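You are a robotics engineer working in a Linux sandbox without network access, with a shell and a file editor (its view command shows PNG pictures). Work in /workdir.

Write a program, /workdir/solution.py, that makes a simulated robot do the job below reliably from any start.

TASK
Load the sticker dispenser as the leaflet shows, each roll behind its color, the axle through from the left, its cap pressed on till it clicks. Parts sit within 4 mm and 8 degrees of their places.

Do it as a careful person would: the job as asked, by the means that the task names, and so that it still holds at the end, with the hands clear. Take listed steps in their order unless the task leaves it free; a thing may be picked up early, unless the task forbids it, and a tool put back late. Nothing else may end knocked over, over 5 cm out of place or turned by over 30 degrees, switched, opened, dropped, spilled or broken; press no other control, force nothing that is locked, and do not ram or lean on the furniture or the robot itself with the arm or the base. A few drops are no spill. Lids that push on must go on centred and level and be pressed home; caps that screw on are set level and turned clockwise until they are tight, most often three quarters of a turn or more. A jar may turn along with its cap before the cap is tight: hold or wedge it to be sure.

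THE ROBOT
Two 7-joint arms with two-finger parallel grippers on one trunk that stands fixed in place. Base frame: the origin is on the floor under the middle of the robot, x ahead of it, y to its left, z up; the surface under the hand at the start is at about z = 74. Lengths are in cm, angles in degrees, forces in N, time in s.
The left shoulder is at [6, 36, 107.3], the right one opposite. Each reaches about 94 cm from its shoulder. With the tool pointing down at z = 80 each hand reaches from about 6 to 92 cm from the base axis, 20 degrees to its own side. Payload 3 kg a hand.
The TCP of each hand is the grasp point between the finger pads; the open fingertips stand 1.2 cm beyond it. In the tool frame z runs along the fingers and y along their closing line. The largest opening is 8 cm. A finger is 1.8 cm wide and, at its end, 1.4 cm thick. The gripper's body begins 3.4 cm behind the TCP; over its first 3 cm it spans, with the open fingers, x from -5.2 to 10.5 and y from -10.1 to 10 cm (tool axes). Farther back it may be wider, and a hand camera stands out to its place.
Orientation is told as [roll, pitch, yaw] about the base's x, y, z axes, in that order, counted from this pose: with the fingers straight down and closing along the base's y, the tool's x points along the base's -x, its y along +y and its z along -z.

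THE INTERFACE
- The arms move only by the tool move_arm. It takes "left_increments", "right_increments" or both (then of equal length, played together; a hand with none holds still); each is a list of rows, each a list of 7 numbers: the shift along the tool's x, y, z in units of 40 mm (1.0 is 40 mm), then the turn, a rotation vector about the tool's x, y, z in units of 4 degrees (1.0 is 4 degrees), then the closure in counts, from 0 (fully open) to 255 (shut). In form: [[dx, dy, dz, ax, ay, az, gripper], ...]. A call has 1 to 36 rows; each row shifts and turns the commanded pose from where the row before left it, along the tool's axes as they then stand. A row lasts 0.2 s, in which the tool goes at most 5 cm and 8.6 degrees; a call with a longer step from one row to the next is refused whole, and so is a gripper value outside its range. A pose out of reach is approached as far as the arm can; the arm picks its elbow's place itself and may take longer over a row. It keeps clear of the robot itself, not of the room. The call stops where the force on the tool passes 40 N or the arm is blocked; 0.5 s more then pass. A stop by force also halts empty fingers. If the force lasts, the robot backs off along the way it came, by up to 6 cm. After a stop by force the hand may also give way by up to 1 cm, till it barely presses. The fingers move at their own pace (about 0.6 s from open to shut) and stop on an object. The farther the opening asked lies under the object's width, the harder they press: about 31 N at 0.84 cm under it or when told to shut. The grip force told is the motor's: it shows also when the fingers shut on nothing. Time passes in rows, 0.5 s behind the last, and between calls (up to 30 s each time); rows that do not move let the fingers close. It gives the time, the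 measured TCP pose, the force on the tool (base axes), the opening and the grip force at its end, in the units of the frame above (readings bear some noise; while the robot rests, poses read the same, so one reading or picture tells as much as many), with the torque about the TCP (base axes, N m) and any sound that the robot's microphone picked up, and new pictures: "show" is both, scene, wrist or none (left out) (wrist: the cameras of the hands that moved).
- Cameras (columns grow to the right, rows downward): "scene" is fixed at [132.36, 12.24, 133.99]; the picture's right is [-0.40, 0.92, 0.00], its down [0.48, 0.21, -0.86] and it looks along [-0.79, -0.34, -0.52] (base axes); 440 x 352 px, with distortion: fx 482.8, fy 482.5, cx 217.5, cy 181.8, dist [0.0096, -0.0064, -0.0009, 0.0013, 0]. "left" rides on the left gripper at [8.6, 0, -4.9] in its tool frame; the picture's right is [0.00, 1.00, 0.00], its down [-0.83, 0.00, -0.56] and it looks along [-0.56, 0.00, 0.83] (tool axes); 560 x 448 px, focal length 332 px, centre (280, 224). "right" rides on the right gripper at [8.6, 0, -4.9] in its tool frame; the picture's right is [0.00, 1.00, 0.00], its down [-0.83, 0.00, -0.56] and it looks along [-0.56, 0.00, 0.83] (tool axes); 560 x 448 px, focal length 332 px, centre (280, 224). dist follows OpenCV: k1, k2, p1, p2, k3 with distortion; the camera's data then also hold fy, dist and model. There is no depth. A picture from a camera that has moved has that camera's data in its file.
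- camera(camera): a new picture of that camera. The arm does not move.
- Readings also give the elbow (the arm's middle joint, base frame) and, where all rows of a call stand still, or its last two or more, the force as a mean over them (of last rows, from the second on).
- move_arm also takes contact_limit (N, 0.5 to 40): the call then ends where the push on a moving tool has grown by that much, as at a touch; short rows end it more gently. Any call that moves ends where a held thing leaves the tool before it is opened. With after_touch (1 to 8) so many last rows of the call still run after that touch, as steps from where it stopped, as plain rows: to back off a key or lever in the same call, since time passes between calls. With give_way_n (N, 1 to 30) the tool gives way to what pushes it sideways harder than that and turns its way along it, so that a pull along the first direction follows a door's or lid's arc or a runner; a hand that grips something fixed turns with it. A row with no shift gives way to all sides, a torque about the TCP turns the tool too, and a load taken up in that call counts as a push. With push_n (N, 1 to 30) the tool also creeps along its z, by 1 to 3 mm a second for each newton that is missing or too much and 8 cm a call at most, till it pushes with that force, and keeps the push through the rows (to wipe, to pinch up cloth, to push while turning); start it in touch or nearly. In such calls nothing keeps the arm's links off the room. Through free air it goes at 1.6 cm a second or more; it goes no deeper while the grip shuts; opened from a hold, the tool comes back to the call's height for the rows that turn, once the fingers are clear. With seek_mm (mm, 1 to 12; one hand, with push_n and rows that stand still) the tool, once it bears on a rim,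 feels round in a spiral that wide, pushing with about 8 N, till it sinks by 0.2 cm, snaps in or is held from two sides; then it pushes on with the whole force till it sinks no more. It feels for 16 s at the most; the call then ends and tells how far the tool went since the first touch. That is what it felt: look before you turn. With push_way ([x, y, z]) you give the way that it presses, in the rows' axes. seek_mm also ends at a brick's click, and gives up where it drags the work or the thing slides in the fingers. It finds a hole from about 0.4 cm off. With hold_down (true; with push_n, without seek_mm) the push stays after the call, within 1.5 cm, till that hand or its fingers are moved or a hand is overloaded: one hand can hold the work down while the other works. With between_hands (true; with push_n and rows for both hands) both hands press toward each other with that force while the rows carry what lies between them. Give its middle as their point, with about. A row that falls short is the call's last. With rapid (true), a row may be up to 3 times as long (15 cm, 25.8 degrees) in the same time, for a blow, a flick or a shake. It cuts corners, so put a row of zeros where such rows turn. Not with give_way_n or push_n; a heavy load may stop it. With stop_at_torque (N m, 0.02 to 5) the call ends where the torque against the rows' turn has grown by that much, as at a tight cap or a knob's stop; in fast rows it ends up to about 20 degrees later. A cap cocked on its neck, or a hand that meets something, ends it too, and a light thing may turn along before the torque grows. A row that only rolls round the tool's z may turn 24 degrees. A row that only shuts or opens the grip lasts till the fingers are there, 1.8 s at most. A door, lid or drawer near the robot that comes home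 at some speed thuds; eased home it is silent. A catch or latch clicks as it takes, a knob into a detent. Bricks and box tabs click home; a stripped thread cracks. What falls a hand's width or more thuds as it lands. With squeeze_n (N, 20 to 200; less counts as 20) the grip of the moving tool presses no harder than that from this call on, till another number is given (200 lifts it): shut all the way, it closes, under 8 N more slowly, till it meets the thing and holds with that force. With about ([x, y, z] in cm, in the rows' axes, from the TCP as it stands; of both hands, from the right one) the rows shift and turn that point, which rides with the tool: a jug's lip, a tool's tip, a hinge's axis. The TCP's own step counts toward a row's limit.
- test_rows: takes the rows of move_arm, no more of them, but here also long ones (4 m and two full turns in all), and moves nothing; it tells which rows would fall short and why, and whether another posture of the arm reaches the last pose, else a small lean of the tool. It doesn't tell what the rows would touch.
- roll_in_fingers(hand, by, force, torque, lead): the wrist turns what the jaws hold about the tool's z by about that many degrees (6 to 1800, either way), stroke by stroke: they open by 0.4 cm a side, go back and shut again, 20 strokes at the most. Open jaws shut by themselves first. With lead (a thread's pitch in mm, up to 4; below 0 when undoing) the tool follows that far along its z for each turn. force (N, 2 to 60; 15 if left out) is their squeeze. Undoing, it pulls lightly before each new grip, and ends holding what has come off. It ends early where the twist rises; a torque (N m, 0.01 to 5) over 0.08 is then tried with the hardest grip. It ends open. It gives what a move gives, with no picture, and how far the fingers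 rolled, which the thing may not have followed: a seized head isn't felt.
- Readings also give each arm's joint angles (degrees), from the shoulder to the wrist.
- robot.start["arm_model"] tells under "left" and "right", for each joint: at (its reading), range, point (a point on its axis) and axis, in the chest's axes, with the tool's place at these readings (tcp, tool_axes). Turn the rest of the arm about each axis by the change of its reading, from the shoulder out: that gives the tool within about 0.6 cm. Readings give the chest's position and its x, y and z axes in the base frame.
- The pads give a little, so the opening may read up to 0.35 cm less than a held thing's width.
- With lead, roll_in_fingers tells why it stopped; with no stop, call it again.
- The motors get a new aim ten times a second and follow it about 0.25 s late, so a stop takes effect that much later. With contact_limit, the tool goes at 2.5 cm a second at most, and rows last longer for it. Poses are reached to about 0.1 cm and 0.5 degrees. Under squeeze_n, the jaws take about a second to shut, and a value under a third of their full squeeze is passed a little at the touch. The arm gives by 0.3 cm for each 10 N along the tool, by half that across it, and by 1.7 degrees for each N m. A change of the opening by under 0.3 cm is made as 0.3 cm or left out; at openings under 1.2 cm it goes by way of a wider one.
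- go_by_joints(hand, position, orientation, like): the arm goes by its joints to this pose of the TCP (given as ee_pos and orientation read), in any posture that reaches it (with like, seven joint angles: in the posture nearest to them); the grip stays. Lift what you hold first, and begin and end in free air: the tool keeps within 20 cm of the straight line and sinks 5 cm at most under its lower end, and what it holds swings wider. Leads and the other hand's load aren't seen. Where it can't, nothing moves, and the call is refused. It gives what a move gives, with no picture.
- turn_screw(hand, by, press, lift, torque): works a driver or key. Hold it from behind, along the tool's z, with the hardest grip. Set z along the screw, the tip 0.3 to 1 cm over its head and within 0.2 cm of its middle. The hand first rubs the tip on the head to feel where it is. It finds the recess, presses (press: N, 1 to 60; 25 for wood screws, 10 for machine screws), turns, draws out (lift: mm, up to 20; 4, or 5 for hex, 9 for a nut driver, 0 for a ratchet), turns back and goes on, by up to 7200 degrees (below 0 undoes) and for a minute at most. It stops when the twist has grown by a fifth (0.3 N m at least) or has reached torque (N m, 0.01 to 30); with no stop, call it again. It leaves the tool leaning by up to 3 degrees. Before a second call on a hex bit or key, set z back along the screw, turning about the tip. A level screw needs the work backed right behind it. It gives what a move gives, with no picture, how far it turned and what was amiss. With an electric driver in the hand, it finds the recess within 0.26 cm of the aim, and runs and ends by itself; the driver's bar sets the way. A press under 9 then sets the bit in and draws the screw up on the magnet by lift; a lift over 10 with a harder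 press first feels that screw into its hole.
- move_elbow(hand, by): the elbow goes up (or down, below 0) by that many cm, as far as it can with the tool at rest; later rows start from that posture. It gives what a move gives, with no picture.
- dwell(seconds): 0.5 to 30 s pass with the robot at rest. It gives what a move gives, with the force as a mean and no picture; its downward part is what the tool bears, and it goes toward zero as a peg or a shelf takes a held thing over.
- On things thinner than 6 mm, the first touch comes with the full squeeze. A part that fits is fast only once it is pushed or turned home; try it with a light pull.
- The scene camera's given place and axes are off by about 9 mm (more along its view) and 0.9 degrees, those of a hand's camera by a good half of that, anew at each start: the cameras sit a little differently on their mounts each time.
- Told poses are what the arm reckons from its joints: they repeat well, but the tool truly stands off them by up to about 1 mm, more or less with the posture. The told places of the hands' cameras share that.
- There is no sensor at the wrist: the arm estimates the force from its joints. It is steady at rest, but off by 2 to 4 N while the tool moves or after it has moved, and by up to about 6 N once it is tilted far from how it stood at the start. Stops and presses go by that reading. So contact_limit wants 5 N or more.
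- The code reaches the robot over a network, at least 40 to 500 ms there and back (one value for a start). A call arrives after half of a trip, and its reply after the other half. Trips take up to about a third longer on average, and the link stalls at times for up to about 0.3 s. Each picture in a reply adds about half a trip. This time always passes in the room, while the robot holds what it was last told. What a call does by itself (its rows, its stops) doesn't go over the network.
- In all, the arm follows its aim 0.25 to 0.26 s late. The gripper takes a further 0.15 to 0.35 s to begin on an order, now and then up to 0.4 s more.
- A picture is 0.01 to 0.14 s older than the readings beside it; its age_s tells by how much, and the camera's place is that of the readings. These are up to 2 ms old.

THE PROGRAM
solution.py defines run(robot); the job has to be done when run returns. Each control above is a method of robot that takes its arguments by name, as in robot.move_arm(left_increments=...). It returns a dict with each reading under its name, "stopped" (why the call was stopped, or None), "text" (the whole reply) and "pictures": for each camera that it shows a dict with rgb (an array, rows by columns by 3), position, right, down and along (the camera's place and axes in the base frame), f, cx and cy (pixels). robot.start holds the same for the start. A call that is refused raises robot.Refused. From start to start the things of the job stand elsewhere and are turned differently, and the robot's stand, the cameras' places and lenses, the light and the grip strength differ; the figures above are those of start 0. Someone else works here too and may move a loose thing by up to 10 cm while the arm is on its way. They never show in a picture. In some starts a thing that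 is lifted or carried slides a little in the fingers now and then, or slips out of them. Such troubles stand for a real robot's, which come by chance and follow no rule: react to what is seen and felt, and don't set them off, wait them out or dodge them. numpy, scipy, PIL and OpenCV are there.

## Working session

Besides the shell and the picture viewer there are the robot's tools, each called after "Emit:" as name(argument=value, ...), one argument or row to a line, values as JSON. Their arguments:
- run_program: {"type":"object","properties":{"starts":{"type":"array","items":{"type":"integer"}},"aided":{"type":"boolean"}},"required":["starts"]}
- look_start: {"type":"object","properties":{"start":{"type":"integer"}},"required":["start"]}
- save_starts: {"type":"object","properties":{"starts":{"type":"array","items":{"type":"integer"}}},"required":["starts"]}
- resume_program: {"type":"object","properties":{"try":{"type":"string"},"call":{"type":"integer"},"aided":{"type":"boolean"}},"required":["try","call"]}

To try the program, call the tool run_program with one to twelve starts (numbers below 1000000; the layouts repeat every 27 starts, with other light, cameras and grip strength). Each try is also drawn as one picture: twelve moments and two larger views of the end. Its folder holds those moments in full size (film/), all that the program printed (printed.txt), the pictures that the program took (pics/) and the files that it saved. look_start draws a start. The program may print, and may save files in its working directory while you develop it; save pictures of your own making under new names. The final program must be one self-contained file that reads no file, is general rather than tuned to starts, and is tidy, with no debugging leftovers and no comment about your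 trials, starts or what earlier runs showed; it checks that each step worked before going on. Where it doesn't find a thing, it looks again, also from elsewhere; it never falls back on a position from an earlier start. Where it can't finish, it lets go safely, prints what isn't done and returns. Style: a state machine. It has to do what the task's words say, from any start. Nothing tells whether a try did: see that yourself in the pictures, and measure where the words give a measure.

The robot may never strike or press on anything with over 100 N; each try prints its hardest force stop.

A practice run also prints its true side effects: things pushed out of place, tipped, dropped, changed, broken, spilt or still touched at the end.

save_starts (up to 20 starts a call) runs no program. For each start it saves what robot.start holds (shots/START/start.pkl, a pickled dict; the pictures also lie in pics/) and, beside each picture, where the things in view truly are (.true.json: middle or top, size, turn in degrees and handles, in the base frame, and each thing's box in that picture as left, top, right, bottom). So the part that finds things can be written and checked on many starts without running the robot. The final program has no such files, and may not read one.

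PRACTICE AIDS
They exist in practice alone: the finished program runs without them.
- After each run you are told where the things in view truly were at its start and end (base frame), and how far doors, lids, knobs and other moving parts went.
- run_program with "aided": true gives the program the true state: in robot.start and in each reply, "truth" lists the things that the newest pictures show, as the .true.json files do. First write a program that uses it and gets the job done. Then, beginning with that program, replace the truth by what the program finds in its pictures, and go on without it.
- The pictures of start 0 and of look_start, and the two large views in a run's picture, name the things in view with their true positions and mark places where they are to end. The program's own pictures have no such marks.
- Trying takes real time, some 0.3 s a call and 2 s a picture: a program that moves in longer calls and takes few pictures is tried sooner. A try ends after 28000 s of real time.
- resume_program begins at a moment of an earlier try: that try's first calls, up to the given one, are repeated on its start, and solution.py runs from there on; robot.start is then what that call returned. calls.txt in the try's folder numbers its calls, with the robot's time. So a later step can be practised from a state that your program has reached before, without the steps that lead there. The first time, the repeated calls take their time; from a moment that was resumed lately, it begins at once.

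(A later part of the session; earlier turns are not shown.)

```bash
cd /workdir; ls; ls src runs; cat src/xlib.py; cat src/e5.py; cat runs/007_start0/printed.txt | head -150
```

```text
ba.py
cal0.pkl
f2.py
f3.py
fitdim.py
frame0.pkl
frame1.pkl
hand.py
pics
rect.py
runs
shots
solution.py
src
start0
tr.py
v
vs.py
runs:
003_start0
004_start0
005_start0
006_start0
007_start0

src:
e1.py
e2.py
e3.py
e4.py
e5.py
k0.py
xlib.py
import numpy as np, cv2, pickle
from scipy.spatial.transform import Rotation as Rot
R0=np.diag([-1.,1,-1])
def ori2R(o): return Rot.from_euler('xyz',o,degrees=True).as_matrix()@R0
def R2ori(R): return Rot.from_matrix(R@R0).as_euler('xyz',degrees=True)
def RZ(a): return Rot.from_euler('z',a,degrees=True).as_matrix()
def RY(a): return Rot.from_euler('y',a,degrees=True).as_matrix()
def RX(a): return Rot.from_euler('x',a,degrees=True).as_matrix()
def down(yaw,tilt=0): return RZ(yaw)@RY(tilt)@R0
CAMP=np.array([8.6,0,-4.9])
class X:
    def __init__(s,robot):
        s.r=robot; s.last=robot.start; s.g={'left':0,'right':0}; s.n=0; s.shots=[]
        s.cmd={h:s.pose(h) for h in s.g}
    def pose(s,h): return np.array(s.last[h+'_ee_pos']),ori2R(s.last[h+'_orientation'])
    def rows(s,h,p,R,step=4.,astep=7.,g=None):
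        p0,Ra=s.cmd[h]
        if g is not None: s.g[h]=g
        rv=Rot.from_matrix(Ra.T@R).as_rotvec()
        n=max(1,int(np.ceil(max(np.linalg.norm(p-p0)/step,np.degrees(np.linalg.norm(rv))/astep))))
        out=[]
        for i in range(n):
            Ri=Ra@Rot.from_rotvec(rv*i/n).as_matrix()
            out.append([*(Ri.T@(p-p0)/n/4),*(np.degrees(rv)/n/4),s.g[h]])
        return [[float(v) for v in r] for r in out]
    def go(s,h,p,R=None,step=4.,astep=7.,g=None,pad=0,**k):
        p=np.array(p,float)
        if R is None: R=s.cmd[h][1]
        rows=s.rows(h,p,R,step,astep,g)+[[0,0,0,0,0,0,s.g[h]]]*pad
        for i in range(0,len(rows),36):
            s.last=s.r.move_arm(**{h+'_increments':rows[i:i+36]},**k)
            if s.last['stopped']: break
        q,Q=s.pose(h)
        s.cmd[h]=(q,Q) if s.last['stopped'] else (p,R)
        print(h,'t',s.last['time_s'],'p',q,'err',np.round(q-p,2),round(np.degrees(np.linalg.norm(Rot.from_matrix(Q.T@R).as_rotvec())),2),'F',s.last[h+'_wrist_force'],'M',s.last[h+'_moment'],'gap',s.last[h+'_finger_gap'],s.last[h+'_grip_force'],'J',s.last[h+'_joint angles'],s.last['stopped'])
        return s.last
    def grip(s,h,g,**k):
        s.g[h]=g
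        s.last=s.r.move_arm(**{h+'_increments':[[0,0,0,0,0,0,g]]},**k)
        print(h,'grip',g,s.last[h+'_finger_gap'],s.last[h+'_grip_force'],'F',s.last[h+'_wrist_force'])
    def snap(s,c,name):
        r=s.r.camera(camera=c)
        s.shots.append((name,c,{**s.last,**r}))
        pickle.dump(s.shots,open('shots.pkl','wb'))
        return r
    def look(s,h,target,dist,yaw,tilt,name):
        R=down(yaw,tilt)
        al=R@np.array([-.563,0,.8265])
        p=np.array(target)-al*dist-R@CAMP
        s.go(h,p,R)
        return s.snap(h,name)
def tr(r,n):
    return [(t['name'][:6],t['centre'],t['yaw'],t['tilt']) for t in r['truth'] if n in t['name']]
Z=np.array([0,0,1.])
def run(robot):
    robot.start=robot.dwell(seconds=.5)
    x=X(robot)
    h='right'
    o=np.array([41.42,-6.2,74]);RF=RZ(-90.3)
    x.go(h,[50,-10,95],down(90,0),g=0)
    for k,(c,sx) in enumerate([((73.37,-15.55),-2.02),((77.86,-16.0),2.02)]):
        g=np.array([*c,80.8]);R=down(-5.7,-35)
        x.go(h,g+8*Z,R,g=0);x.snap(h,f'pl{k}pre')
        x.go(h,g,R,step=2)
        x.grip(h,255);x.snap(h,f'pl{k}grip')
        x.go(h,g+9*Z,R,step=2);print(tr(x.snap(h,f'pl{k}up'),'plate'))
        R=down(89.7,-35);g=o+RF@[sx,1.4,1.2+6.2]
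        x.go(h,g+9*Z,R)
        x.go(h,g+3*Z,R);print(tr(x.snap(h,f'pl{k}over'),'plate'))
        x.go(h,g-.1*Z,R,step=1,contact_limit=8);print(tr(x.snap(h,f'pl{k}in'),'plate'))
        x.grip(h,0)
        x.go(h,g+8*Z,R,step=2);print(tr(x.snap(h,f'pl{k}end'),'plate'))
    for k,(c,sx) in enumerate([((32.0,-19.48),-4.05),((43.98,-20.68),0),((38,-20.08),4.05)]):
        g=np.array([*c,77.7+.7]);R=down(-5.7,0)
        x.go(h,g+12*Z,R,g=30);x.snap(h,f'r{k}pre')
        x.go(h,g,R,step=2)
        x.grip(h,255);x.snap(h,f'r{k}grip')
        x.go(h,g+10*Z,R,step=2);print(tr(x.snap(h,f'r{k}up'),'roll'))
        R=down(89.7,0);g=o+RF@[sx,1.4,4.4+.7+.35]
        x.go(h,g+9*Z,R);print(tr(x.snap(h,f'r{k}over'),'roll'))
        x.go(h,g+2*Z,R,step=2)
        x.go(h,g,R,step=1,contact_limit=8);print(tr(x.snap(h,f'r{k}in'),'roll'))
        x.grip(h,45)
        x.go(h,g+10*Z,R,step=2);print(tr(x.snap(h,f'r{k}end'),'roll'))
    x.snap('scene','s')
    print(tr(x.snap(h,'end'),''))
right t 63.7 p [49.98 -9.95 94.98] err [-0.02  0.05 -0.02] 0.22 F [-1.5, 1.9, 0.7] M [-0.04, -0.12, -0.14] gap 8.01 0.1 J [31.0, 3.6, -0.4, 133.9, -0.2, 42.4, -59.1] None
right t 67.3 p [ 73.39 -15.42  88.85] err [0.02 0.13 0.05] 0.26 F [0.5, 0.7, 1.5] M [0.12, 0.06, -0.32] gap 8.01 0.1 J [50.8, 39.3, -32.9, 113.2, 14.5, 2.4, 20.9] None
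right t 69.0 p [ 73.36 -15.55  80.75] err [-0.01  0.   -0.05] 0.22 F [-0.2, 2.1, 1.9] M [0.1, 0.17, -0.32] gap 8.01 0.1 J [45.3, 48.8, -26.5, 109.7, 15.9, -4.3, 21.7] None
right grip 255 6.99 30.4 F [-0.4, 1.5, 1.1]
right t 72.7 p [ 73.41 -15.55  89.79] err [ 0.04  0.   -0.01] 0.14 F [-0.2, 1.6, -1.0] M [0.11, -0.13, -0.21] gap 6.99 30.6 J [51.4, 38.2, -33.7, 113.5, 14.1, 3.3, 20.9] None
[('spacer', [77.9, -16.1, 78.3], 174.0, 0), ('spacer', [73.4, -15.7, 87.3], 174.0, 0)]
right t 77.7 p [42.99 -2.77 90.4 ] err [0.16 1.42 0.  ] 0.43 F [0.7, 1.7, 0.0] M [-0.05, 0.09, -0.13] gap 6.99 30.7 J [-47.9, 41.0, 72.9, 147.9, -43.0, 8.0, -31.8] stopped in row 14 (right hand): the arm was blocked (forearm on something outside); the commanded pose is now the measured one
right t 78.8 p [42.86 -4.14 84.45] err [0.03 0.05 0.05] 0.14 F [0.4, 1.6, 0.2] M [-0.02, -0.05, -0.2] gap 6.99 30.8 J [-37.1, 42.0, 57.5, 147.0, -46.2, 0.1, -33.5] None
[('spacer', [77.9, -16.1, 78.3], 174.0, 0), ('spacer', [42.8, -4.3, 81.9], -90.0, 0)]
right t 80.9 p [42.87 -4.18 81.41] err [0.04 0.01 0.11] 0.1 F [1.0, 1.2, 1.2] M [-0.01, -0.11, -0.04] gap 6.99 31.0 J [-29.5, 43.2, 49.1, 145.3, -47.0, -4.4, -33.8] None
[('spacer', [77.9, -16.1, 78.3], 174.0, 0), ('spacer', [42.8, -4.3, 78.9], -90.0, 0)]
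right grip 0 8.01 0.1 F [-0.5, 0.5, 0.8]
right t 84.0 p [42.81 -4.23 89.5 ] err [-0.02 -0.04  0.1 ] 0.2 F [-0.4, 4.0, -0.6] M [-0.1, -0.24, -0.22] gap 8.01 0.0 J [-49.7, 41.5, 72.1, 149.1, -43.5, 8.0, -33.4] None
[('spacer', [77.9, -16.1, 78.3], 174.0, 0), ('spacer', [42.8, -4.3, 78.9], -90.0, 0)]
right t 87.8 p [ 77.86 -15.96  88.91] err [0.   0.04 0.11] 0.32 F [-1.6, 2.0, -0.1] M [0.07, -0.21, -0.35] gap 8.01 0.0 J [42.8, 42.9, -28.4, 103.7, 8.5, 6.1, 24.0] None
right t 89.4 p [ 77.93 -16.    80.88] err [0.07 0.   0.08] 0.41 F [-1.1, 0.1, -0.5] M [0.17, -0.19, -0.29] gap 8.01 0.1 J [39.6, 52.6, -24.8, 99.8, 9.8, 0.1, 25.2] None
right grip 255 6.99 31.2 F [-0.9, -0.5, -0.6]
right t 93.0 p [ 77.81 -15.98  89.89] err [-0.05  0.02  0.09] 0.32 F [1.3, 0.9, 0.6] M [0.2, -0.07, -0.36] gap 6.99 30.7 J [43.2, 41.8, -28.9, 104.0, 8.1, 6.8, 24.1] None
[('spacer', [77.8, -16.1, 87.3], 174.0, 0), ('spacer', [42.8, -4.3, 78.9], -90.0, 0)]
right t 97.3 p [48.21 -7.97 90.46] err [5.4  0.26 0.06] 14.48 F [0.4, 2.3, -0.7] M [-0.04, -0.24, -0.14] gap 6.99 31.3 J [-50.9, 34.0, 69.9, 148.5, -35.7, 1.8, -29.5] stopped in row 14 (right hand): the arm was blocked (forearm on something outside); the commanded pose is now the measured one
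right t 99.4 p [45.   -6.87 86.8 ] err [2.19 1.36 2.4 ] 5.41 F [-0.9, 1.5, 0.1] M [-0.09, -0.31, -0.18] gap 6.99 31.1 J [-45.4, 38.8, 63.5, 149.3, -39.8, 1.0, -35.9] stopped in row 3 (right hand): the arm was blocked; the commanded pose is now the measured one
[('spacer', [44.9, -7.0, 84.2], -96.0, 1), ('spacer', [42.8, -4.3, 78.9], -90.0, 0)]
right t 102.4 p [43.51 -7.79 83.11] err [0.7  0.44 1.81] 1.52 F [1.1, 2.3, 1.5] M [-0.21, 0.15, -0.11] gap 6.99 30.9 J [-40.9, 41.9, 55.8, 149.5, -42.9, -1.6, -40.1] stopped in row 6 (right hand): the force on the tool changed by as much as was asked; the commanded pose now lies on the row's line, as far along as the tool got
[('spacer', [43.5, -7.9, 80.5], -92.0, 0), ('spacer', [42.8, -4.3, 78.9], -90.0, 0)]
right grip 0 8.01 0.0 F [0.3, 2.4, 1.1]
right t 104.8 p [43.22 -7.72 84.91] err [ 0.41  0.51 -4.49] 0.82 F [-0.7, 2.9, -0.5] M [-0.11, -0.13, -0.34] gap 8.01 0.0 J [-46.0, 41.5, 61.3, 150.7, -42.7, 1.4, -40.2] stopped in row 3 (right hand): the arm was blocked (forearm on something outside); the commanded pose is now the measured one
[('spacer', [43.4, -7.9, 80.5], -92.0, 0), ('spacer', [42.8, -4.3, 78.9], -90.0, 0)]
right t 109.6 p [ 32.41 -19.01  90.08] err [ 0.41  0.47 -0.32] 4.76 F [0.4, 1.7, -0.4] M [-0.25, 0.11, -0.19] gap 7.11 0.1 J [-119.0, 25.8, 143.2, 171.4, -28.9, 31.0, 53.3] stopped in row 15 (right hand): the arm was blocked (forearm on something outside); the commanded pose is now the measured one
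right t 112.1 p [ 32.01 -19.49  78.35] err [ 0.01 -0.01 -0.05] 0.17 F [-0.1, 1.9, 3.0] M [-0.15, 0.03, -0.18] gap 7.11 0.2 J [-110.4, -11.4, 156.5, 166.0, 51.9, 5.8, 0.4] None
right grip 255 5.55 30.5 F [0.5, 3.4, 0.7]
right t 117.2 p [ 31.92 -19.49  87.23] err [-0.08 -0.01 -1.17] 0.33 F [0.2, 0.3, 0.1] M [0.12, -0.09, -0.27] gap 5.55 31.4 J [-106.1, 22.4, 127.3, 170.7, -39.0, 29.0, 64.1] stopped in row 5 (right hand): the arm was blocked (forearm on something outside); the commanded pose is now the measured one
[('green ', [31.9, -19.6, 86.7], -90.0, 90), ('yellow', [44.0, -20.7, 77.7], -41.0, 90), ('red st', [38.0, -20.1, 77.7], -40.0, 90)]
right t 121.0 p [42.82 -2.2  88.49] err [-0.02 -0.04  0.04] 0.22 F [-0.5, 0.6, -0.5] M [0.01, -0.14, -0.14] gap 5.55 30.6 J [-22.9, 23.2, 63.5, 135.7, -34.4, 38.7, -22.8] None
[('green ', [42.8, -2.2, 87.9], 2.0, 90), ('yellow', [44.0, -20.7, 77.7], -41.0, 90), ('red st', [38.0, -20.1, 77.7], -40.0, 90)]
right t 122.6 p [42.82 -2.19 81.48] err [-0.02 -0.03  0.03] 0.22 F [-0.5, -1.0, 0.0] M [0.23, -0.17, -0.16] gap 5.55 30.9 J [-10.7, 31.8, 48.7, 133.7, -46.7, 33.0, -14.5] None
right t 124.2 p [42.84 -2.2  79.47] err [-0.   -0.04  0.02] 0.3 F [0.3, 2.0, -0.3] M [-0.14, 0.03, -0.14] gap 5.55 31.1 J [-7.9, 34.3, 45.1, 132.7, -49.8, 31.5, -12.4] None
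[('green ', [42.8, -2.3, 79.0], 3.0, 90), ('yellow', [44.0, -20.7, 77.7], -41.0, 90), ('red st', [38.0, -20.1, 77.7], -40.0, 90)]
right grip 45 6.54 0.1 F [0.7, 2.0, 0.0]
right t 127.3 p [42.83 -2.27 89.45] err [-0.01 -0.11  0.  ] 0.3 F [0.1, 2.1, -0.3] M [-0.07, -0.11, -0.12] gap 6.54 0.2 J [-24.5, 21.5, 65.4, 135.9, -31.8, 39.2, -24.5] None
[('green ', [42.9, -2.3, 78.3], 180.0, 90), ('yellow', [44.0, -20.7, 77.7], -41.0, 90), ('red st', [38.0, -20.1, 77.7], -40.0, 90)]
right t 131.0 p [ 43.94 -20.7   90.49] err [-0.04 -0.02  0.09] 0.22 F [1.1, 2.9, 1.0] M [-0.3, 0.28, -0.15] gap 7.05 0.0 J [-42.8, -14.2, 68.3, 153.5, 24.3, 34.2, 10.3] None
right t 133.2 p [ 44.11 -20.51  78.95] err [0.13 0.17 0.55] 1.92 F [0.8, 1.6, 15.6] M [1.17, 0.17, -0.29] gap 7.05 0.1 J [-107.7, -22.9, 139.1, 148.8, 53.9, 20.4, -12.2] None
right grip 255 5.52 30.7 F [4.0, 2.9, 12.3]
right t 136.9 p [ 43.96 -20.72  88.46] err [-0.02 -0.04  0.06] 0.22 F [-0.1, 1.6, 0.4] M [-0.07, -0.08, -0.19] gap 5.52 31.2 J [-52.3, -9.7, 77.7, 154.0, 19.2, 29.6, 13.9] None
[('green ', [42.9, -2.3, 78.3], 180.0, 90), ('yellow', [43.8, -20.8, 87.3], -86.0, 90), ('red st', [38.0, -20.1, 77.7], -40.0, 90)]
right t 140.6 p [42.82 -6.23 88.41] err [ 0.   -0.02 -0.04] 0.24 F [1.1, 1.0, 0.1] M [0.06, 0.05, -0.13] gap 5.52 31.3 J [-33.2, 20.1, 69.2, 140.9, -33.1, 36.3, -27.0] None
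[('green ', [42.9, -2.3, 78.3], 180.0, 90), ('yellow', [42.8, -6.4, 87.2], 4.0, 90), ('red st', [38.0, -20.1, 77.7], -40.0, 90)]
right t 142.3 p [42.84 -6.19 81.46] err [0.02 0.02 0.01] 0.22 F [-1.2, 1.5, 1.0] M [-0.1, -0.15, -0.16] gap 5.52 30.8 J [-17.4, 29.0, 50.4, 138.7, -47.5, 30.6, -17.1] None
right t 143.7 p [42.93 -6.27 79.55] err [ 0.11 -0.06  0.1 ] 0.41 F [1.2, 1.4, 4.9] M [-0.41, -0.12, -0.08] gap 5.52 30.7 J [-15.1, 32.1, 47.2, 137.5, -52.2, 29.8, -13.9] None
[('green ', [42.9, -2.3, 78.3], 180.0, 90), ('yellow', [42.9, -6.5, 78.3], -2.0, 90), ('red st', [38.0, -20.1, 77.7], -40.0, 90)]
right grip 45 6.63 0.1 F [-0.6, 2.5, 1.6]
right t 147.2 p [42.85 -6.2  89.52] err [0.03 0.01 0.07] 0.33 F [-1.3, 2.4, 0.3] M [-0.11, -0.31, -0.23] gap 6.63 0.1 J [-36.6, 18.8, 73.1, 141.0, -30.7, 37.4, -28.6] None
[('green ', [42.9, -2.3, 78.3], 180.0, 90), ('yellow', [42.9, -6.5, 78.3], 0.0, 90), ('red st', [38.0, -20.1, 77.7], -40.0, 90)]
right t 150.9 p [ 38.05 -20.13  90.47] err [ 0.05 -0.05  0.07] 0.37 F [-0.4, 4.2, 1.8] M [-0.21, 0.02, -0.35] gap 7.02 0.0 J [-105.3, 22.1, 125.1, 162.1, -32.2, 35.2, 55.0] None
right t 153.5 p [ 38.06 -20.12  78.98] err [ 0.06 -0.04  0.58] 1.33 F [0.0, 2.2, 1.3] M [-0.15, -0.05, -0.21] gap 7.02 0.2 J [-106.2, -15.7, 144.2, 158.4, 52.9, 12.5, -7.5] stopped in row 6 (right hand): the force on the tool passed its limit at 85 N (the readings are from after the stop); the commanded pose is now the measured one
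right grip 255 5.52 31.0 F [-0.6, 2.9, 2.3]
right t 157.7 p [ 38.01 -20.1   88.36] err [ 0.01 -0.02 -0.04] 0.25 F [-1.3, 1.1, -2.2] M [-0.04, -0.06, -0.18] gap 5.52 30.6 J [-98.5, 18.5, 117.5, 162.2, -32.8, 31.0, 55.1] None
[('green ', [42.9, -2.3, 78.3], 180.0, 90), ('yellow', [42.9, -6.5, 78.3], 0.0, 90), ('red st', [37.9, -20.2, 87.2], -104.0, 89)]
right t 161.3 p [ 42.81 -10.3   88.38] err [ 0.01 -0.04 -0.07] 0.32 F [-0.3, 0.6, -1.1] M [-0.08, -0.1, -0.2] gap 5.52 31.5 J [-48.6, 23.6, 79.2, 144.8, -40.2, 37.7, -25.9] None
[('green ', [42.9, -2.3, 78.3], 180.0, 90), ('yellow', [42.9, -6.5, 78.3], 0.0, 90), ('red st', [42.8, -10.4, 87.2], -7.0, 90)]
right t 163.0 p [ 42.9  -10.01  81.84] err [0.1  0.25 0.39] 0.59 F [-0.2, 8.1, 16.4] M [-0.22, 0.07, -0.24] gap 5.55 30.9 J [-29.8, 29.6, 57.3, 142.6, -53.0, 31.0, -17.6] None
right t 164.4 p [42.84 -9.87 81.05] err [0.04 0.39 1.6 ] 0.85 F [0.3, 2.0, 0.9] M [-0.12, 0.14, -0.17] gap 5.55 30.6 J [-28.1, 30.7, 55.3, 142.1, -54.5, 30.2, -16.5] stopped in row 2 (right hand): the force on the tool changed by as much as was asked; the commanded pose now lies on the row's line, as far along as the tool got
[('green ', [42.9, -2.4, 78.3], 180.0, 90), ('yellow', [42.8, -5.9, 78.5], -92.0, 84), ('red st', [42.8, -9.5, 81.4], 69.0, 121)]
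right grip 45 6.54 0.0 F [1.0, 1.2, -0.5]
right t 167.6 p [ 42.81 -10.33  89.45] err [ 0.01 -0.07  0.  ] 0.24 F [-0.4, 1.1, 1.2] M [0.06, 0.06, -0.31] gap 6.54 0.0 J [-52.1, 21.2, 83.2, 145.3, -35.9, 37.5, -29.5] None
[('green ', [42.9, -2.4, 78.3], 180.0, 90), ('yellow', [42.8, -5.8, 78.5], -91.0, 82), ('red st', [42.8, -9.8, 80.6], 76.0, 141)]
[('dispen', [41.4, -6.3, 77.0], -90.0, 0), ('green ', [42.9, -2.4, 78.3], 180.0, 90), ('yellow', [42.8, -5.8, 78.5], -91.0, 82), ('red st', [42.8, -9.8, 80.6], 76.0, 141), ('spacer', [42.1, -10.3, 79.1], -90.0, 51), ('spacer', [42.8, -4.1, 78.9], -90.0, 3), ('dispen', [60.7, -13.7, 76.3], -96.0, 90), ('guide ', [88.0, -30.3, 74.7], 149.0, 0), ('axle c', [55.7, -3.2, 75.0], 83.0, 0), ('leafle', [47.8, -45.4, 87.3], 178.0, 0)]
```

```bash
cd /workdir; cat src/k0.py; cat fitdim.py; cat tr.py; cat vs.py; cat rect.py
```

```text
import numpy as np, cv2
from scipy.spatial.transform import Rotation as Rot
from scipy import ndimage
EYE=np.eye(3)
def unit(v): return v/np.linalg.norm(v,axis=-1,keepdims=True)
class Shape:
    def __init__(s,step=.4):
        s.step=step; s.P=[];s.T=[];s.boxes=[];s.cyls=[];s.sil=[]
    def line(s,a,b,n=None):
        a=np.array(a,float);b=np.array(b,float);L=np.linalg.norm(b-a)
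        n=n or max(1,int(round(L/s.step-.3)))
        t=(np.arange(n)+1)/(n+1)
        s.P.append(a+t[:,None]*(b-a));s.T.append(np.tile((b-a)/L,(n,1)))
    def loop(s,pts):
        for i in range(len(pts)): s.line(pts[i-1],pts[i])
    def rect(s,x0,x1,y0,y1,z): s.loop([(x0,y0,z),(x1,y0,z),(x1,y1,z),(x0,y1,z)])
    def box(s,x0,x1,y0,y1,z0,z1,foot=True,edges=True,bore=None):
        x0,x1=sorted((x0,x1));y0,y1=sorted((y0,y1))
        s.boxes.append((np.array([x0,y0,z0]),np.array([x1,y1,z1]),bore))
        if not edges: return
        s.rect(x0,x1,y0,y1,z1)
        if foot: s.rect(x0,x1,y0,y1,z0)
        for x in (x0,x1):
            for y in (y0,y1): s.line((x,y,z0),(x,y,z1))
    def circle(s,c,ax,r,n=16):
        a=(np.arange(n)+.5)*2*np.pi/n;u=EYE[(ax+1)%3];v=EYE[(ax+2)%3]
        s.P.append(np.array(c)+r*(np.cos(a)[:,None]*u+np.sin(a)[:,None]*v));s.T.append(np.cos(a)[:,None]*v-np.sin(a)[:,None]*u)
    def cyl(s,c,ax,r,a0,a1,rims=(1,1),n=16,ns=4):
        c=np.array(c,float);c[ax]=0
        s.cyls.append((c,ax,r,a0,a1,ns))
        for a,k in zip((a0,a1),rims):
            if k: s.circle(c+EYE[ax]*a,ax,r,n)
    def samples(s,eye):
        P=list(s.P);T=list(s.T)
        for c,ax,r,a0,a1,ns in s.cyls:
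            w=eye-c;w[ax]=0;d=np.linalg.norm(w);w/=d
            k=min(r/d,1);side=np.cross(EYE[ax],w)
            t=a0+(a1-a0)*(np.arange(ns)+1)/(ns+1)
            for sg in (-1,1):
                P.append(c+r*(k*w+sg*np.sqrt(1-k*k)*side)+t[:,None]*EYE[ax]);T.append(np.tile(EYE[ax],(ns,1)))
        return np.vstack(P),np.vstack(T)
    def hides(s,P,eye,m=.015):
        D=eye-P;D=np.where(abs(D)<1e-9,1e-9,D);hid=np.zeros(len(P),bool)
        for lo,hi,bore in s.boxes:
            a=(lo+m-P)/D;b=(hi-m-P)/D
            t0=np.maximum(np.minimum(a,b).max(1),0);t1=np.minimum(np.maximum(a,b).min(1),1)
            h=t1>t0
            if bore is not None:
                ins=lambda t:np.hypot((P+t[:,None]*D)[:,1]-bore[0],(P+t[:,None]*D)[:,2]-bore[1])<bore[2]+m
                h&=~(ins(t0)&ins(t1))
            hid|=h
        for c,ax,r,a0,a1,_ in s.cyls:
            o=[i for i in range(3) if i!=ax];p=(P-c)[:,o];d=D[:,o]
            A=(d*d).sum(1);B=(p*d).sum(1);disc=B*B-A*((p*p).sum(1)-(r-m)**2);q=np.sqrt(np.maximum(disc,0))
            a=(a0+m-P[:,ax])/D[:,ax];b=(a1-m-P[:,ax])/D[:,ax]
            t0=np.maximum(np.maximum((-B-q)/A,np.minimum(a,b)),0);t1=np.minimum(np.minimum((-B+q)/A,np.maximum(a,b)),1)
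            hid|=(disc>0)&(t1>t0)
        return hid
def prep(rgb):
    im=(rgb.astype(np.float32)/255)
    im=np.sqrt(im+.01)
    Y=im@np.float32([.3,.55,.15])
    return cv2.GaussianBlur(np.dstack([Y,(im[...,0]-im[...,1])*.7,(Y-im[...,2])*.7]),(0,0),.6)
def search(im,uv,nrm,rng):
    t=np.arange(-rng-1,rng+1.01,.5);tg=nrm[:,::-1]*[1,-1]
    prof=0
    for k in (-1.5,-.5,.5,1.5):
        q=(uv[:,None]+t[None,:,None]*nrm[:,None]+k*tg[:,None]).astype(np.float32)
        prof=prof+cv2.remap(im,q[...,0],q[...,1],cv2.INTER_CUBIC,borderMode=cv2.BORDER_REPLICATE)/4
    g=np.linalg.norm(prof[:,2:]-prof[:,:-2],axis=2);t=t[1:-1]
    a,b,c=g[:,:-2],g[:,1:-1],g[:,2:];t=t[1:-1]
    pk=(b>a)&(b>=c)&(b>.008)
    sc=pk*np.sqrt(np.minimum(b,.1))*np.exp(-.5*(t/(.6*rng))**2)
    i=sc.argmax(1);r=np.arange(len(i));a,b,c=a[r,i],b[r,i],c[r,i]
    off=t[i]+.25*(a-c)/np.minimum(a-2*b+c,-1e-9)
    ok=sc[r,i]>0
    return np.where(ok,off,0),np.where(ok,b,0)
from rect import *
from k0 import *
from scipy.optimize import least_squares
for v in V.values(): v['im']=prep(v['rgb'])
def fingermask(uv): return (uv[:,1]>325)&((uv[:,0]<165)|(uv[:,0]>395))
def fit(build,p0,fixed,o,R,names,freecam=False,rngs=(5,4,3,2,2,1.5,1.5),out='v/a.png',show=(),sc=3,posefree=(0,1,2,5),F=332.4,freef=False):
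    keys=[k for k in p0 if k not in fixed];p=dict(p0);o=np.array(o,float)
    cams={n:[V[n]['R'].copy(),V[n]['p'].copy()] for n in names}
    def pr(cam,P,F):
        q=(P-cam[1])@cam[0];return q[:,:2]/q[:,2:]*F+[279.5,223.5]
    for it,rng in enumerate(rngs):
        Js=[];rs=[];ws=[];nk=len(keys);N=nk+7+6*len(names);dbg={}
        sh=build(p);shd=[build({**p,k:p[k]+1e-5}) for k in keys]
        for vi,n in enumerate(names):
            cam=cams[n];eye=(cam[1]-o)@R
            P,T=sh.samples(eye);W=P@R.T+o;uv=pr(cam,W,F);t=pr(cam,W+.01*T@R.T,F)-uv
            ok=~sh.hides(P,eye)&(uv>6).all(1)&(uv<[553,441]).all(1)&~fingermask(uv)&(((W-cam[1])@cam[0])[:,2]>3)
            nr=unit(t[:,::-1]*[1,-1])[ok];uv=uv[ok];W=W[ok]
            if ok.sum()<5: continue
            off,g=search(V[n]['im'],uv,nr,rng);dbg[n]=(uv,nr,off,g)
            J=np.zeros((len(uv),N));d=lambda W2,c=cam,F2=F:((pr(c,W2,F2)-uv)*nr).sum(1)/1e-5
            for j,s2 in enumerate(shd):
                P2=s2.samples(eye)[0]
                if len(P2)==len(P): J[:,j]=d(P2[ok]@R.T+o)
            for j in range(3):
                J[:,nk+j]=d(W+1e-5*EYE[j]);J[:,nk+3+j]=d(W+1e-5*np.cross(EYE[j],W-o))
                J[:,nk+7+6*vi+j]=-J[:,nk+j];J[:,nk+10+6*vi+j]=d(W-1e-5*np.cross(EYE[j],W-cam[1]))
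            J[:,nk+6]=d(W,cam,F+1e-5)
            Js.append(J);rs.append(off);ws.append(np.minimum(g/.04,1))
        J=np.vstack(Js);r=np.hstack(rs);w0=np.hstack(ws)
        sig=np.r_[np.full(nk,.02 if it>1 else .002),[1 if j in posefree else 1e-6 for j in range(6)],1 if freef else 1e-6,np.tile([.02]*3+[.001]*3 if freecam else [.003]*3+[.0001]*3,len(names))]
        x=np.zeros(N)
        for k in range(6):
            e=r-J@x;w=w0/(1+(e/(rng*.3))**2)
            H=J.T@(J*w[:,None])+np.diag(1/sig**2)*.1;x=np.linalg.solve(H,J.T@(w*r))
        for j,k in enumerate(keys): p[k]+=x[j]
        o=o+x[nk:nk+3];R=Rot.from_rotvec(x[nk+3:nk+6]).as_matrix()@R;F+=x[nk+6]
        for vi,n in enumerate(names):
            y=x[nk+7+6*vi:][:6];cams[n][1]=cams[n][1]+y[:3];cams[n][0]=Rot.from_rotvec(y[3:]).as_matrix()@cams[n][0]
    print('res',np.median(abs(e[w0>0])),'o',o.round(2),Rot.from_matrix(R).as_euler('xyz',degrees=True).round(2),'F',F)
    print({k:round(float(v),3) for k,v in p.items()})
    ims=[]
    for n in show:
        uv,nr,off,g=dbg[n];lo=np.maximum(uv.min(0)-12,0).astype(int);hi=(uv.max(0)+12).astype(int)
        im=cv2.resize((255*(V[n]['rgb'][lo[1]:hi[1],lo[0]:hi[0],::-1]/255.)**.6).astype(np.uint8),None,fx=sc,fy=sc,interpolation=cv2.INTER_CUBIC)
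        for q,of,gg in zip(uv,off,g):
            cv2.circle(im,tuple(np.round(((q-lo+.5)*sc-.5)*16).astype(int).tolist()),20,(0,255,0) if gg>0 and abs(of)<.6 else (0,0,255),-1,cv2.LINE_AA,4)
        ims.append(im[::-1,::-1].copy())
    if ims: grid(ims,2,out)
    return p,o,R,cams
def frame(p):
    s=Shape();g=p
    s.box(-g['L'],g['L'],-g['W'],g['W'],0,g['h'],foot=False)
    for sg in (-1,1):
        s.box(sg*g['wi'],sg*g['wo'],g['y']-g['ww'],g['y']+g['ww'],g['h'],g['H'],bore=(g['hy'],g['hz'],g['hr']))
        s.circle((sg*g['wi'],g['hy'],g['hz']),0,g['hr']);s.circle((sg*g['wo'],g['hy'],g['hz']),0,g['hr2'])
        s.box(sg*g['sx']-g['so'],sg*g['sx']+g['so'],g['sy']-g['sl'],g['sy']+g['sl'],g['h'],g['sz'],foot=False)
        s.rect(sg*g['sx']-g['si'],sg*g['sx']+g['si'],g['sy']-g['sli'],g['sy']+g['sli'],g['sz'])
        s.cyl((sg*g['px'],g['py'],0),2,g['pr'],g['h'],g['pz'],ns=2)
        s.cyl((sg*g['px'],g['py'],0),2,g['qr'],g['pz'],g['qz']-.3,rims=(0,0),ns=3)
        s.circle((sg*g['px'],g['py'],g['qz']),2,g['tr'],8)
        s.line((-5.2,g['y']+sg*g['vw'],g['vz']),(-2.9,g['y']+sg*g['vw'],g['vz']));s.line((-1.3,g['y']+sg*g['vw'],g['vz']),(1.3,g['y']+sg*g['vw'],g['vz']));s.line((2.9,g['y']+sg*g['vw'],g['vz']),(5.2,g['y']+sg*g['vw'],g['vz']))
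        s.box(-5.6,5.6,g['y']+sg*2.2,g['y']+sg*2.4,1,2.3,edges=False)
    for k in (-1,0,1):
        for sg in (-1,1):
            s.line((k*g['lx']-1.6,g['ly']+sg*g['lh'],g['h']),(k*g['lx']+1.6,g['ly']+sg*g['lh'],g['h']))
            s.line((k*g['lx']+sg*g['lw'],g['ly']-.5,g['h']),(k*g['lx']+sg*g['lw'],g['ly']+.5,g['h']),3)
    return s
if __name__=='__main__':
    p0=dict(L=7.5,W=5.5,h=1.,wi=5.65,wo=6.15,y=1.3,ww=3.5,H=6.,hy=1.3,hz=4.5,hr=.6,hr2=.65,sx=2.05,so=.5,sy=1.3,sl=3.8,sz=2.5,si=.3,sli=3.6,px=5.8,py=-3.4,pr=.6,pz=2.5,qr=.27,qz=4.4,tr=.2,vw=2.4,vz=2.4,lx=4.05,ly=-4.7,lh=.6,lw=1.68)
    names=[f'f{i}' for i in range(13)]+['frameF','frameT','frameR']
    p,o,R,cams=fit(frame,p0,['L','H'],[57,-26.4,74.1],RZ(179.4),names,freecam=True,rngs=(6,5,4,3,3,2,2,2,1.5,1.5,1.5),show=['f0','f4','f7','f10'],freef=True)
    pickle.dump((p,o,R,cams),open('frame0.pkl','wb'))
    for n in names: print(n,((cams[n][1]-V[n]['pc'])@V[n]['Rc']).round(2),np.degrees(Rot.from_matrix(V[n]['Rc'].T@cams[n][0]).as_rotvec()).round(2))
import json,pickle
def truth(i):
    T={}
    for c in ['scene','right','left']:
        for t in json.load(open(f'shots/{i}/pics/000_{c}.true.json'))['things']:
            k=(t['name'],tuple(t['centre']))
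            T[k]=t
    return list(T.values())
if __name__=='__main__':
  for i in range(30):
    d=pickle.load(open(f'shots/{i}/start.pkl','rb'))
    T=sorted(truth(i),key=lambda t:t['name'])
    print(i,' '.join(f"{t['name'].replace('dispenser ','').replace(' sticker roll','').replace('spacer ','').replace('axle cap','cap').replace('guide ','')[:5]}({t['centre'][0]:.0f},{t['centre'][1]:.0f}|{t['yaw']:.0f})" for t in T if 'yellow' not in t['name'] and 'green' not in t['name']), 'z',T[0]['foot_top_z'][0], 'L',[round(v) for v in d['left_ee_pos']],'R',[round(v) for v in d['right_ee_pos']])
import pickle,sys,cv2,numpy as np
def load(run): return {n:r['pictures'][c] for n,c,r in pickle.load(open(f'runs/{run}/shots.pkl','rb'))}
def mont(P,names,out,sc=1.5,cols=2,flip=True):
    ims=[]
    for n in names:
        im=P[n]['rgb'][:,:,::-1]
        if flip: im=im[::-1,::-1]
        im=cv2.resize(im,None,fx=sc,fy=sc,interpolation=cv2.INTER_CUBIC)
        cv2.putText(im,n,(5,20),0,.7,(0,0,255),2); ims.append(im)
    while len(ims)%cols: ims.append(ims[0]*0)
    cv2.imwrite(out,np.vstack([np.hstack(ims[i:i+cols]) for i in range(0,len(ims),cols)]))
import pickle,sys,cv2,numpy as np
sys.path.insert(0,'src')
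from xlib import *
V,x=pickle.load(open('cal0.pkl','rb'))
for v in V:
    v['R']=v['Rc']@Rot.from_rotvec(x[:3]).as_matrix();v['p']=v['pc']+v['Rc']@x[3:6]
V={v['n']:v for v in V}
def proj(v,P):
    q=(P-v['p'])@v['R'];return q[...,:2]/q[...,2:]*332.4+[279.5,223.5]
def rect(n,o,R,ax,off,rng,sc=50,gam=.6):
    v=V[n];a,b=ax;c=3-a-b
    u=np.arange(rng[0],rng[1],1/sc);w=np.arange(rng[3],rng[2],-1/sc)
    U,W=np.meshgrid(u,w);P=np.zeros(U.shape+(3,));P[...,a]=U;P[...,b]=W;P[...,c]=off
    uv=proj(v,P@R.T+o).astype(np.float32)
    im=cv2.remap(v['rgb'][:,:,::-1].copy(),uv[...,0],uv[...,1],cv2.INTER_CUBIC)
    im=(255*(im/255.)**gam).astype(np.uint8)
    ov=im.copy()
    for k in range(int(np.ceil(rng[0])),int(rng[1])+1):
        X=int(round((k-rng[0])*sc));cv2.line(ov,(X,0),(X,9999),(0,255,255) if k else (0,0,255));cv2.putText(im,str(k),(X+2,12),0,.4,(0,0,255));cv2.putText(ov,str(k),(X+2,12),0,.4,(0,0,255))
    for k in range(int(np.ceil(rng[2])),int(rng[3])+1):
        Y=int(round((rng[3]-k)*sc));cv2.line(ov,(0,Y),(9999,Y),(0,255,255) if k else (0,0,255));cv2.putText(im,str(k),(2,Y-2),0,.4,(0,0,255));cv2.putText(ov,str(k),(2,Y-2),0,.4,(0,0,255))
    im=cv2.addWeighted(im,.7,ov,.3,0);cv2.putText(im,f'{n} {"xyz"[c]}={off}',(30,35),0,.6,(255,0,255),2)
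    return im
def grid(ims,cols,out):
    H=max(i.shape[0] for i in ims);W=max(i.shape[1] for i in ims)
    ims=[cv2.copyMakeBorder(i,0,H-i.shape[0],0,W-i.shape[1],0) for i in ims]
    while len(ims)%cols: ims.append(ims[0]*0)
    cv2.imwrite(out,np.vstack([np.hstack(ims[i:i+cols]) for i in range(0,len(ims),cols)]))
```

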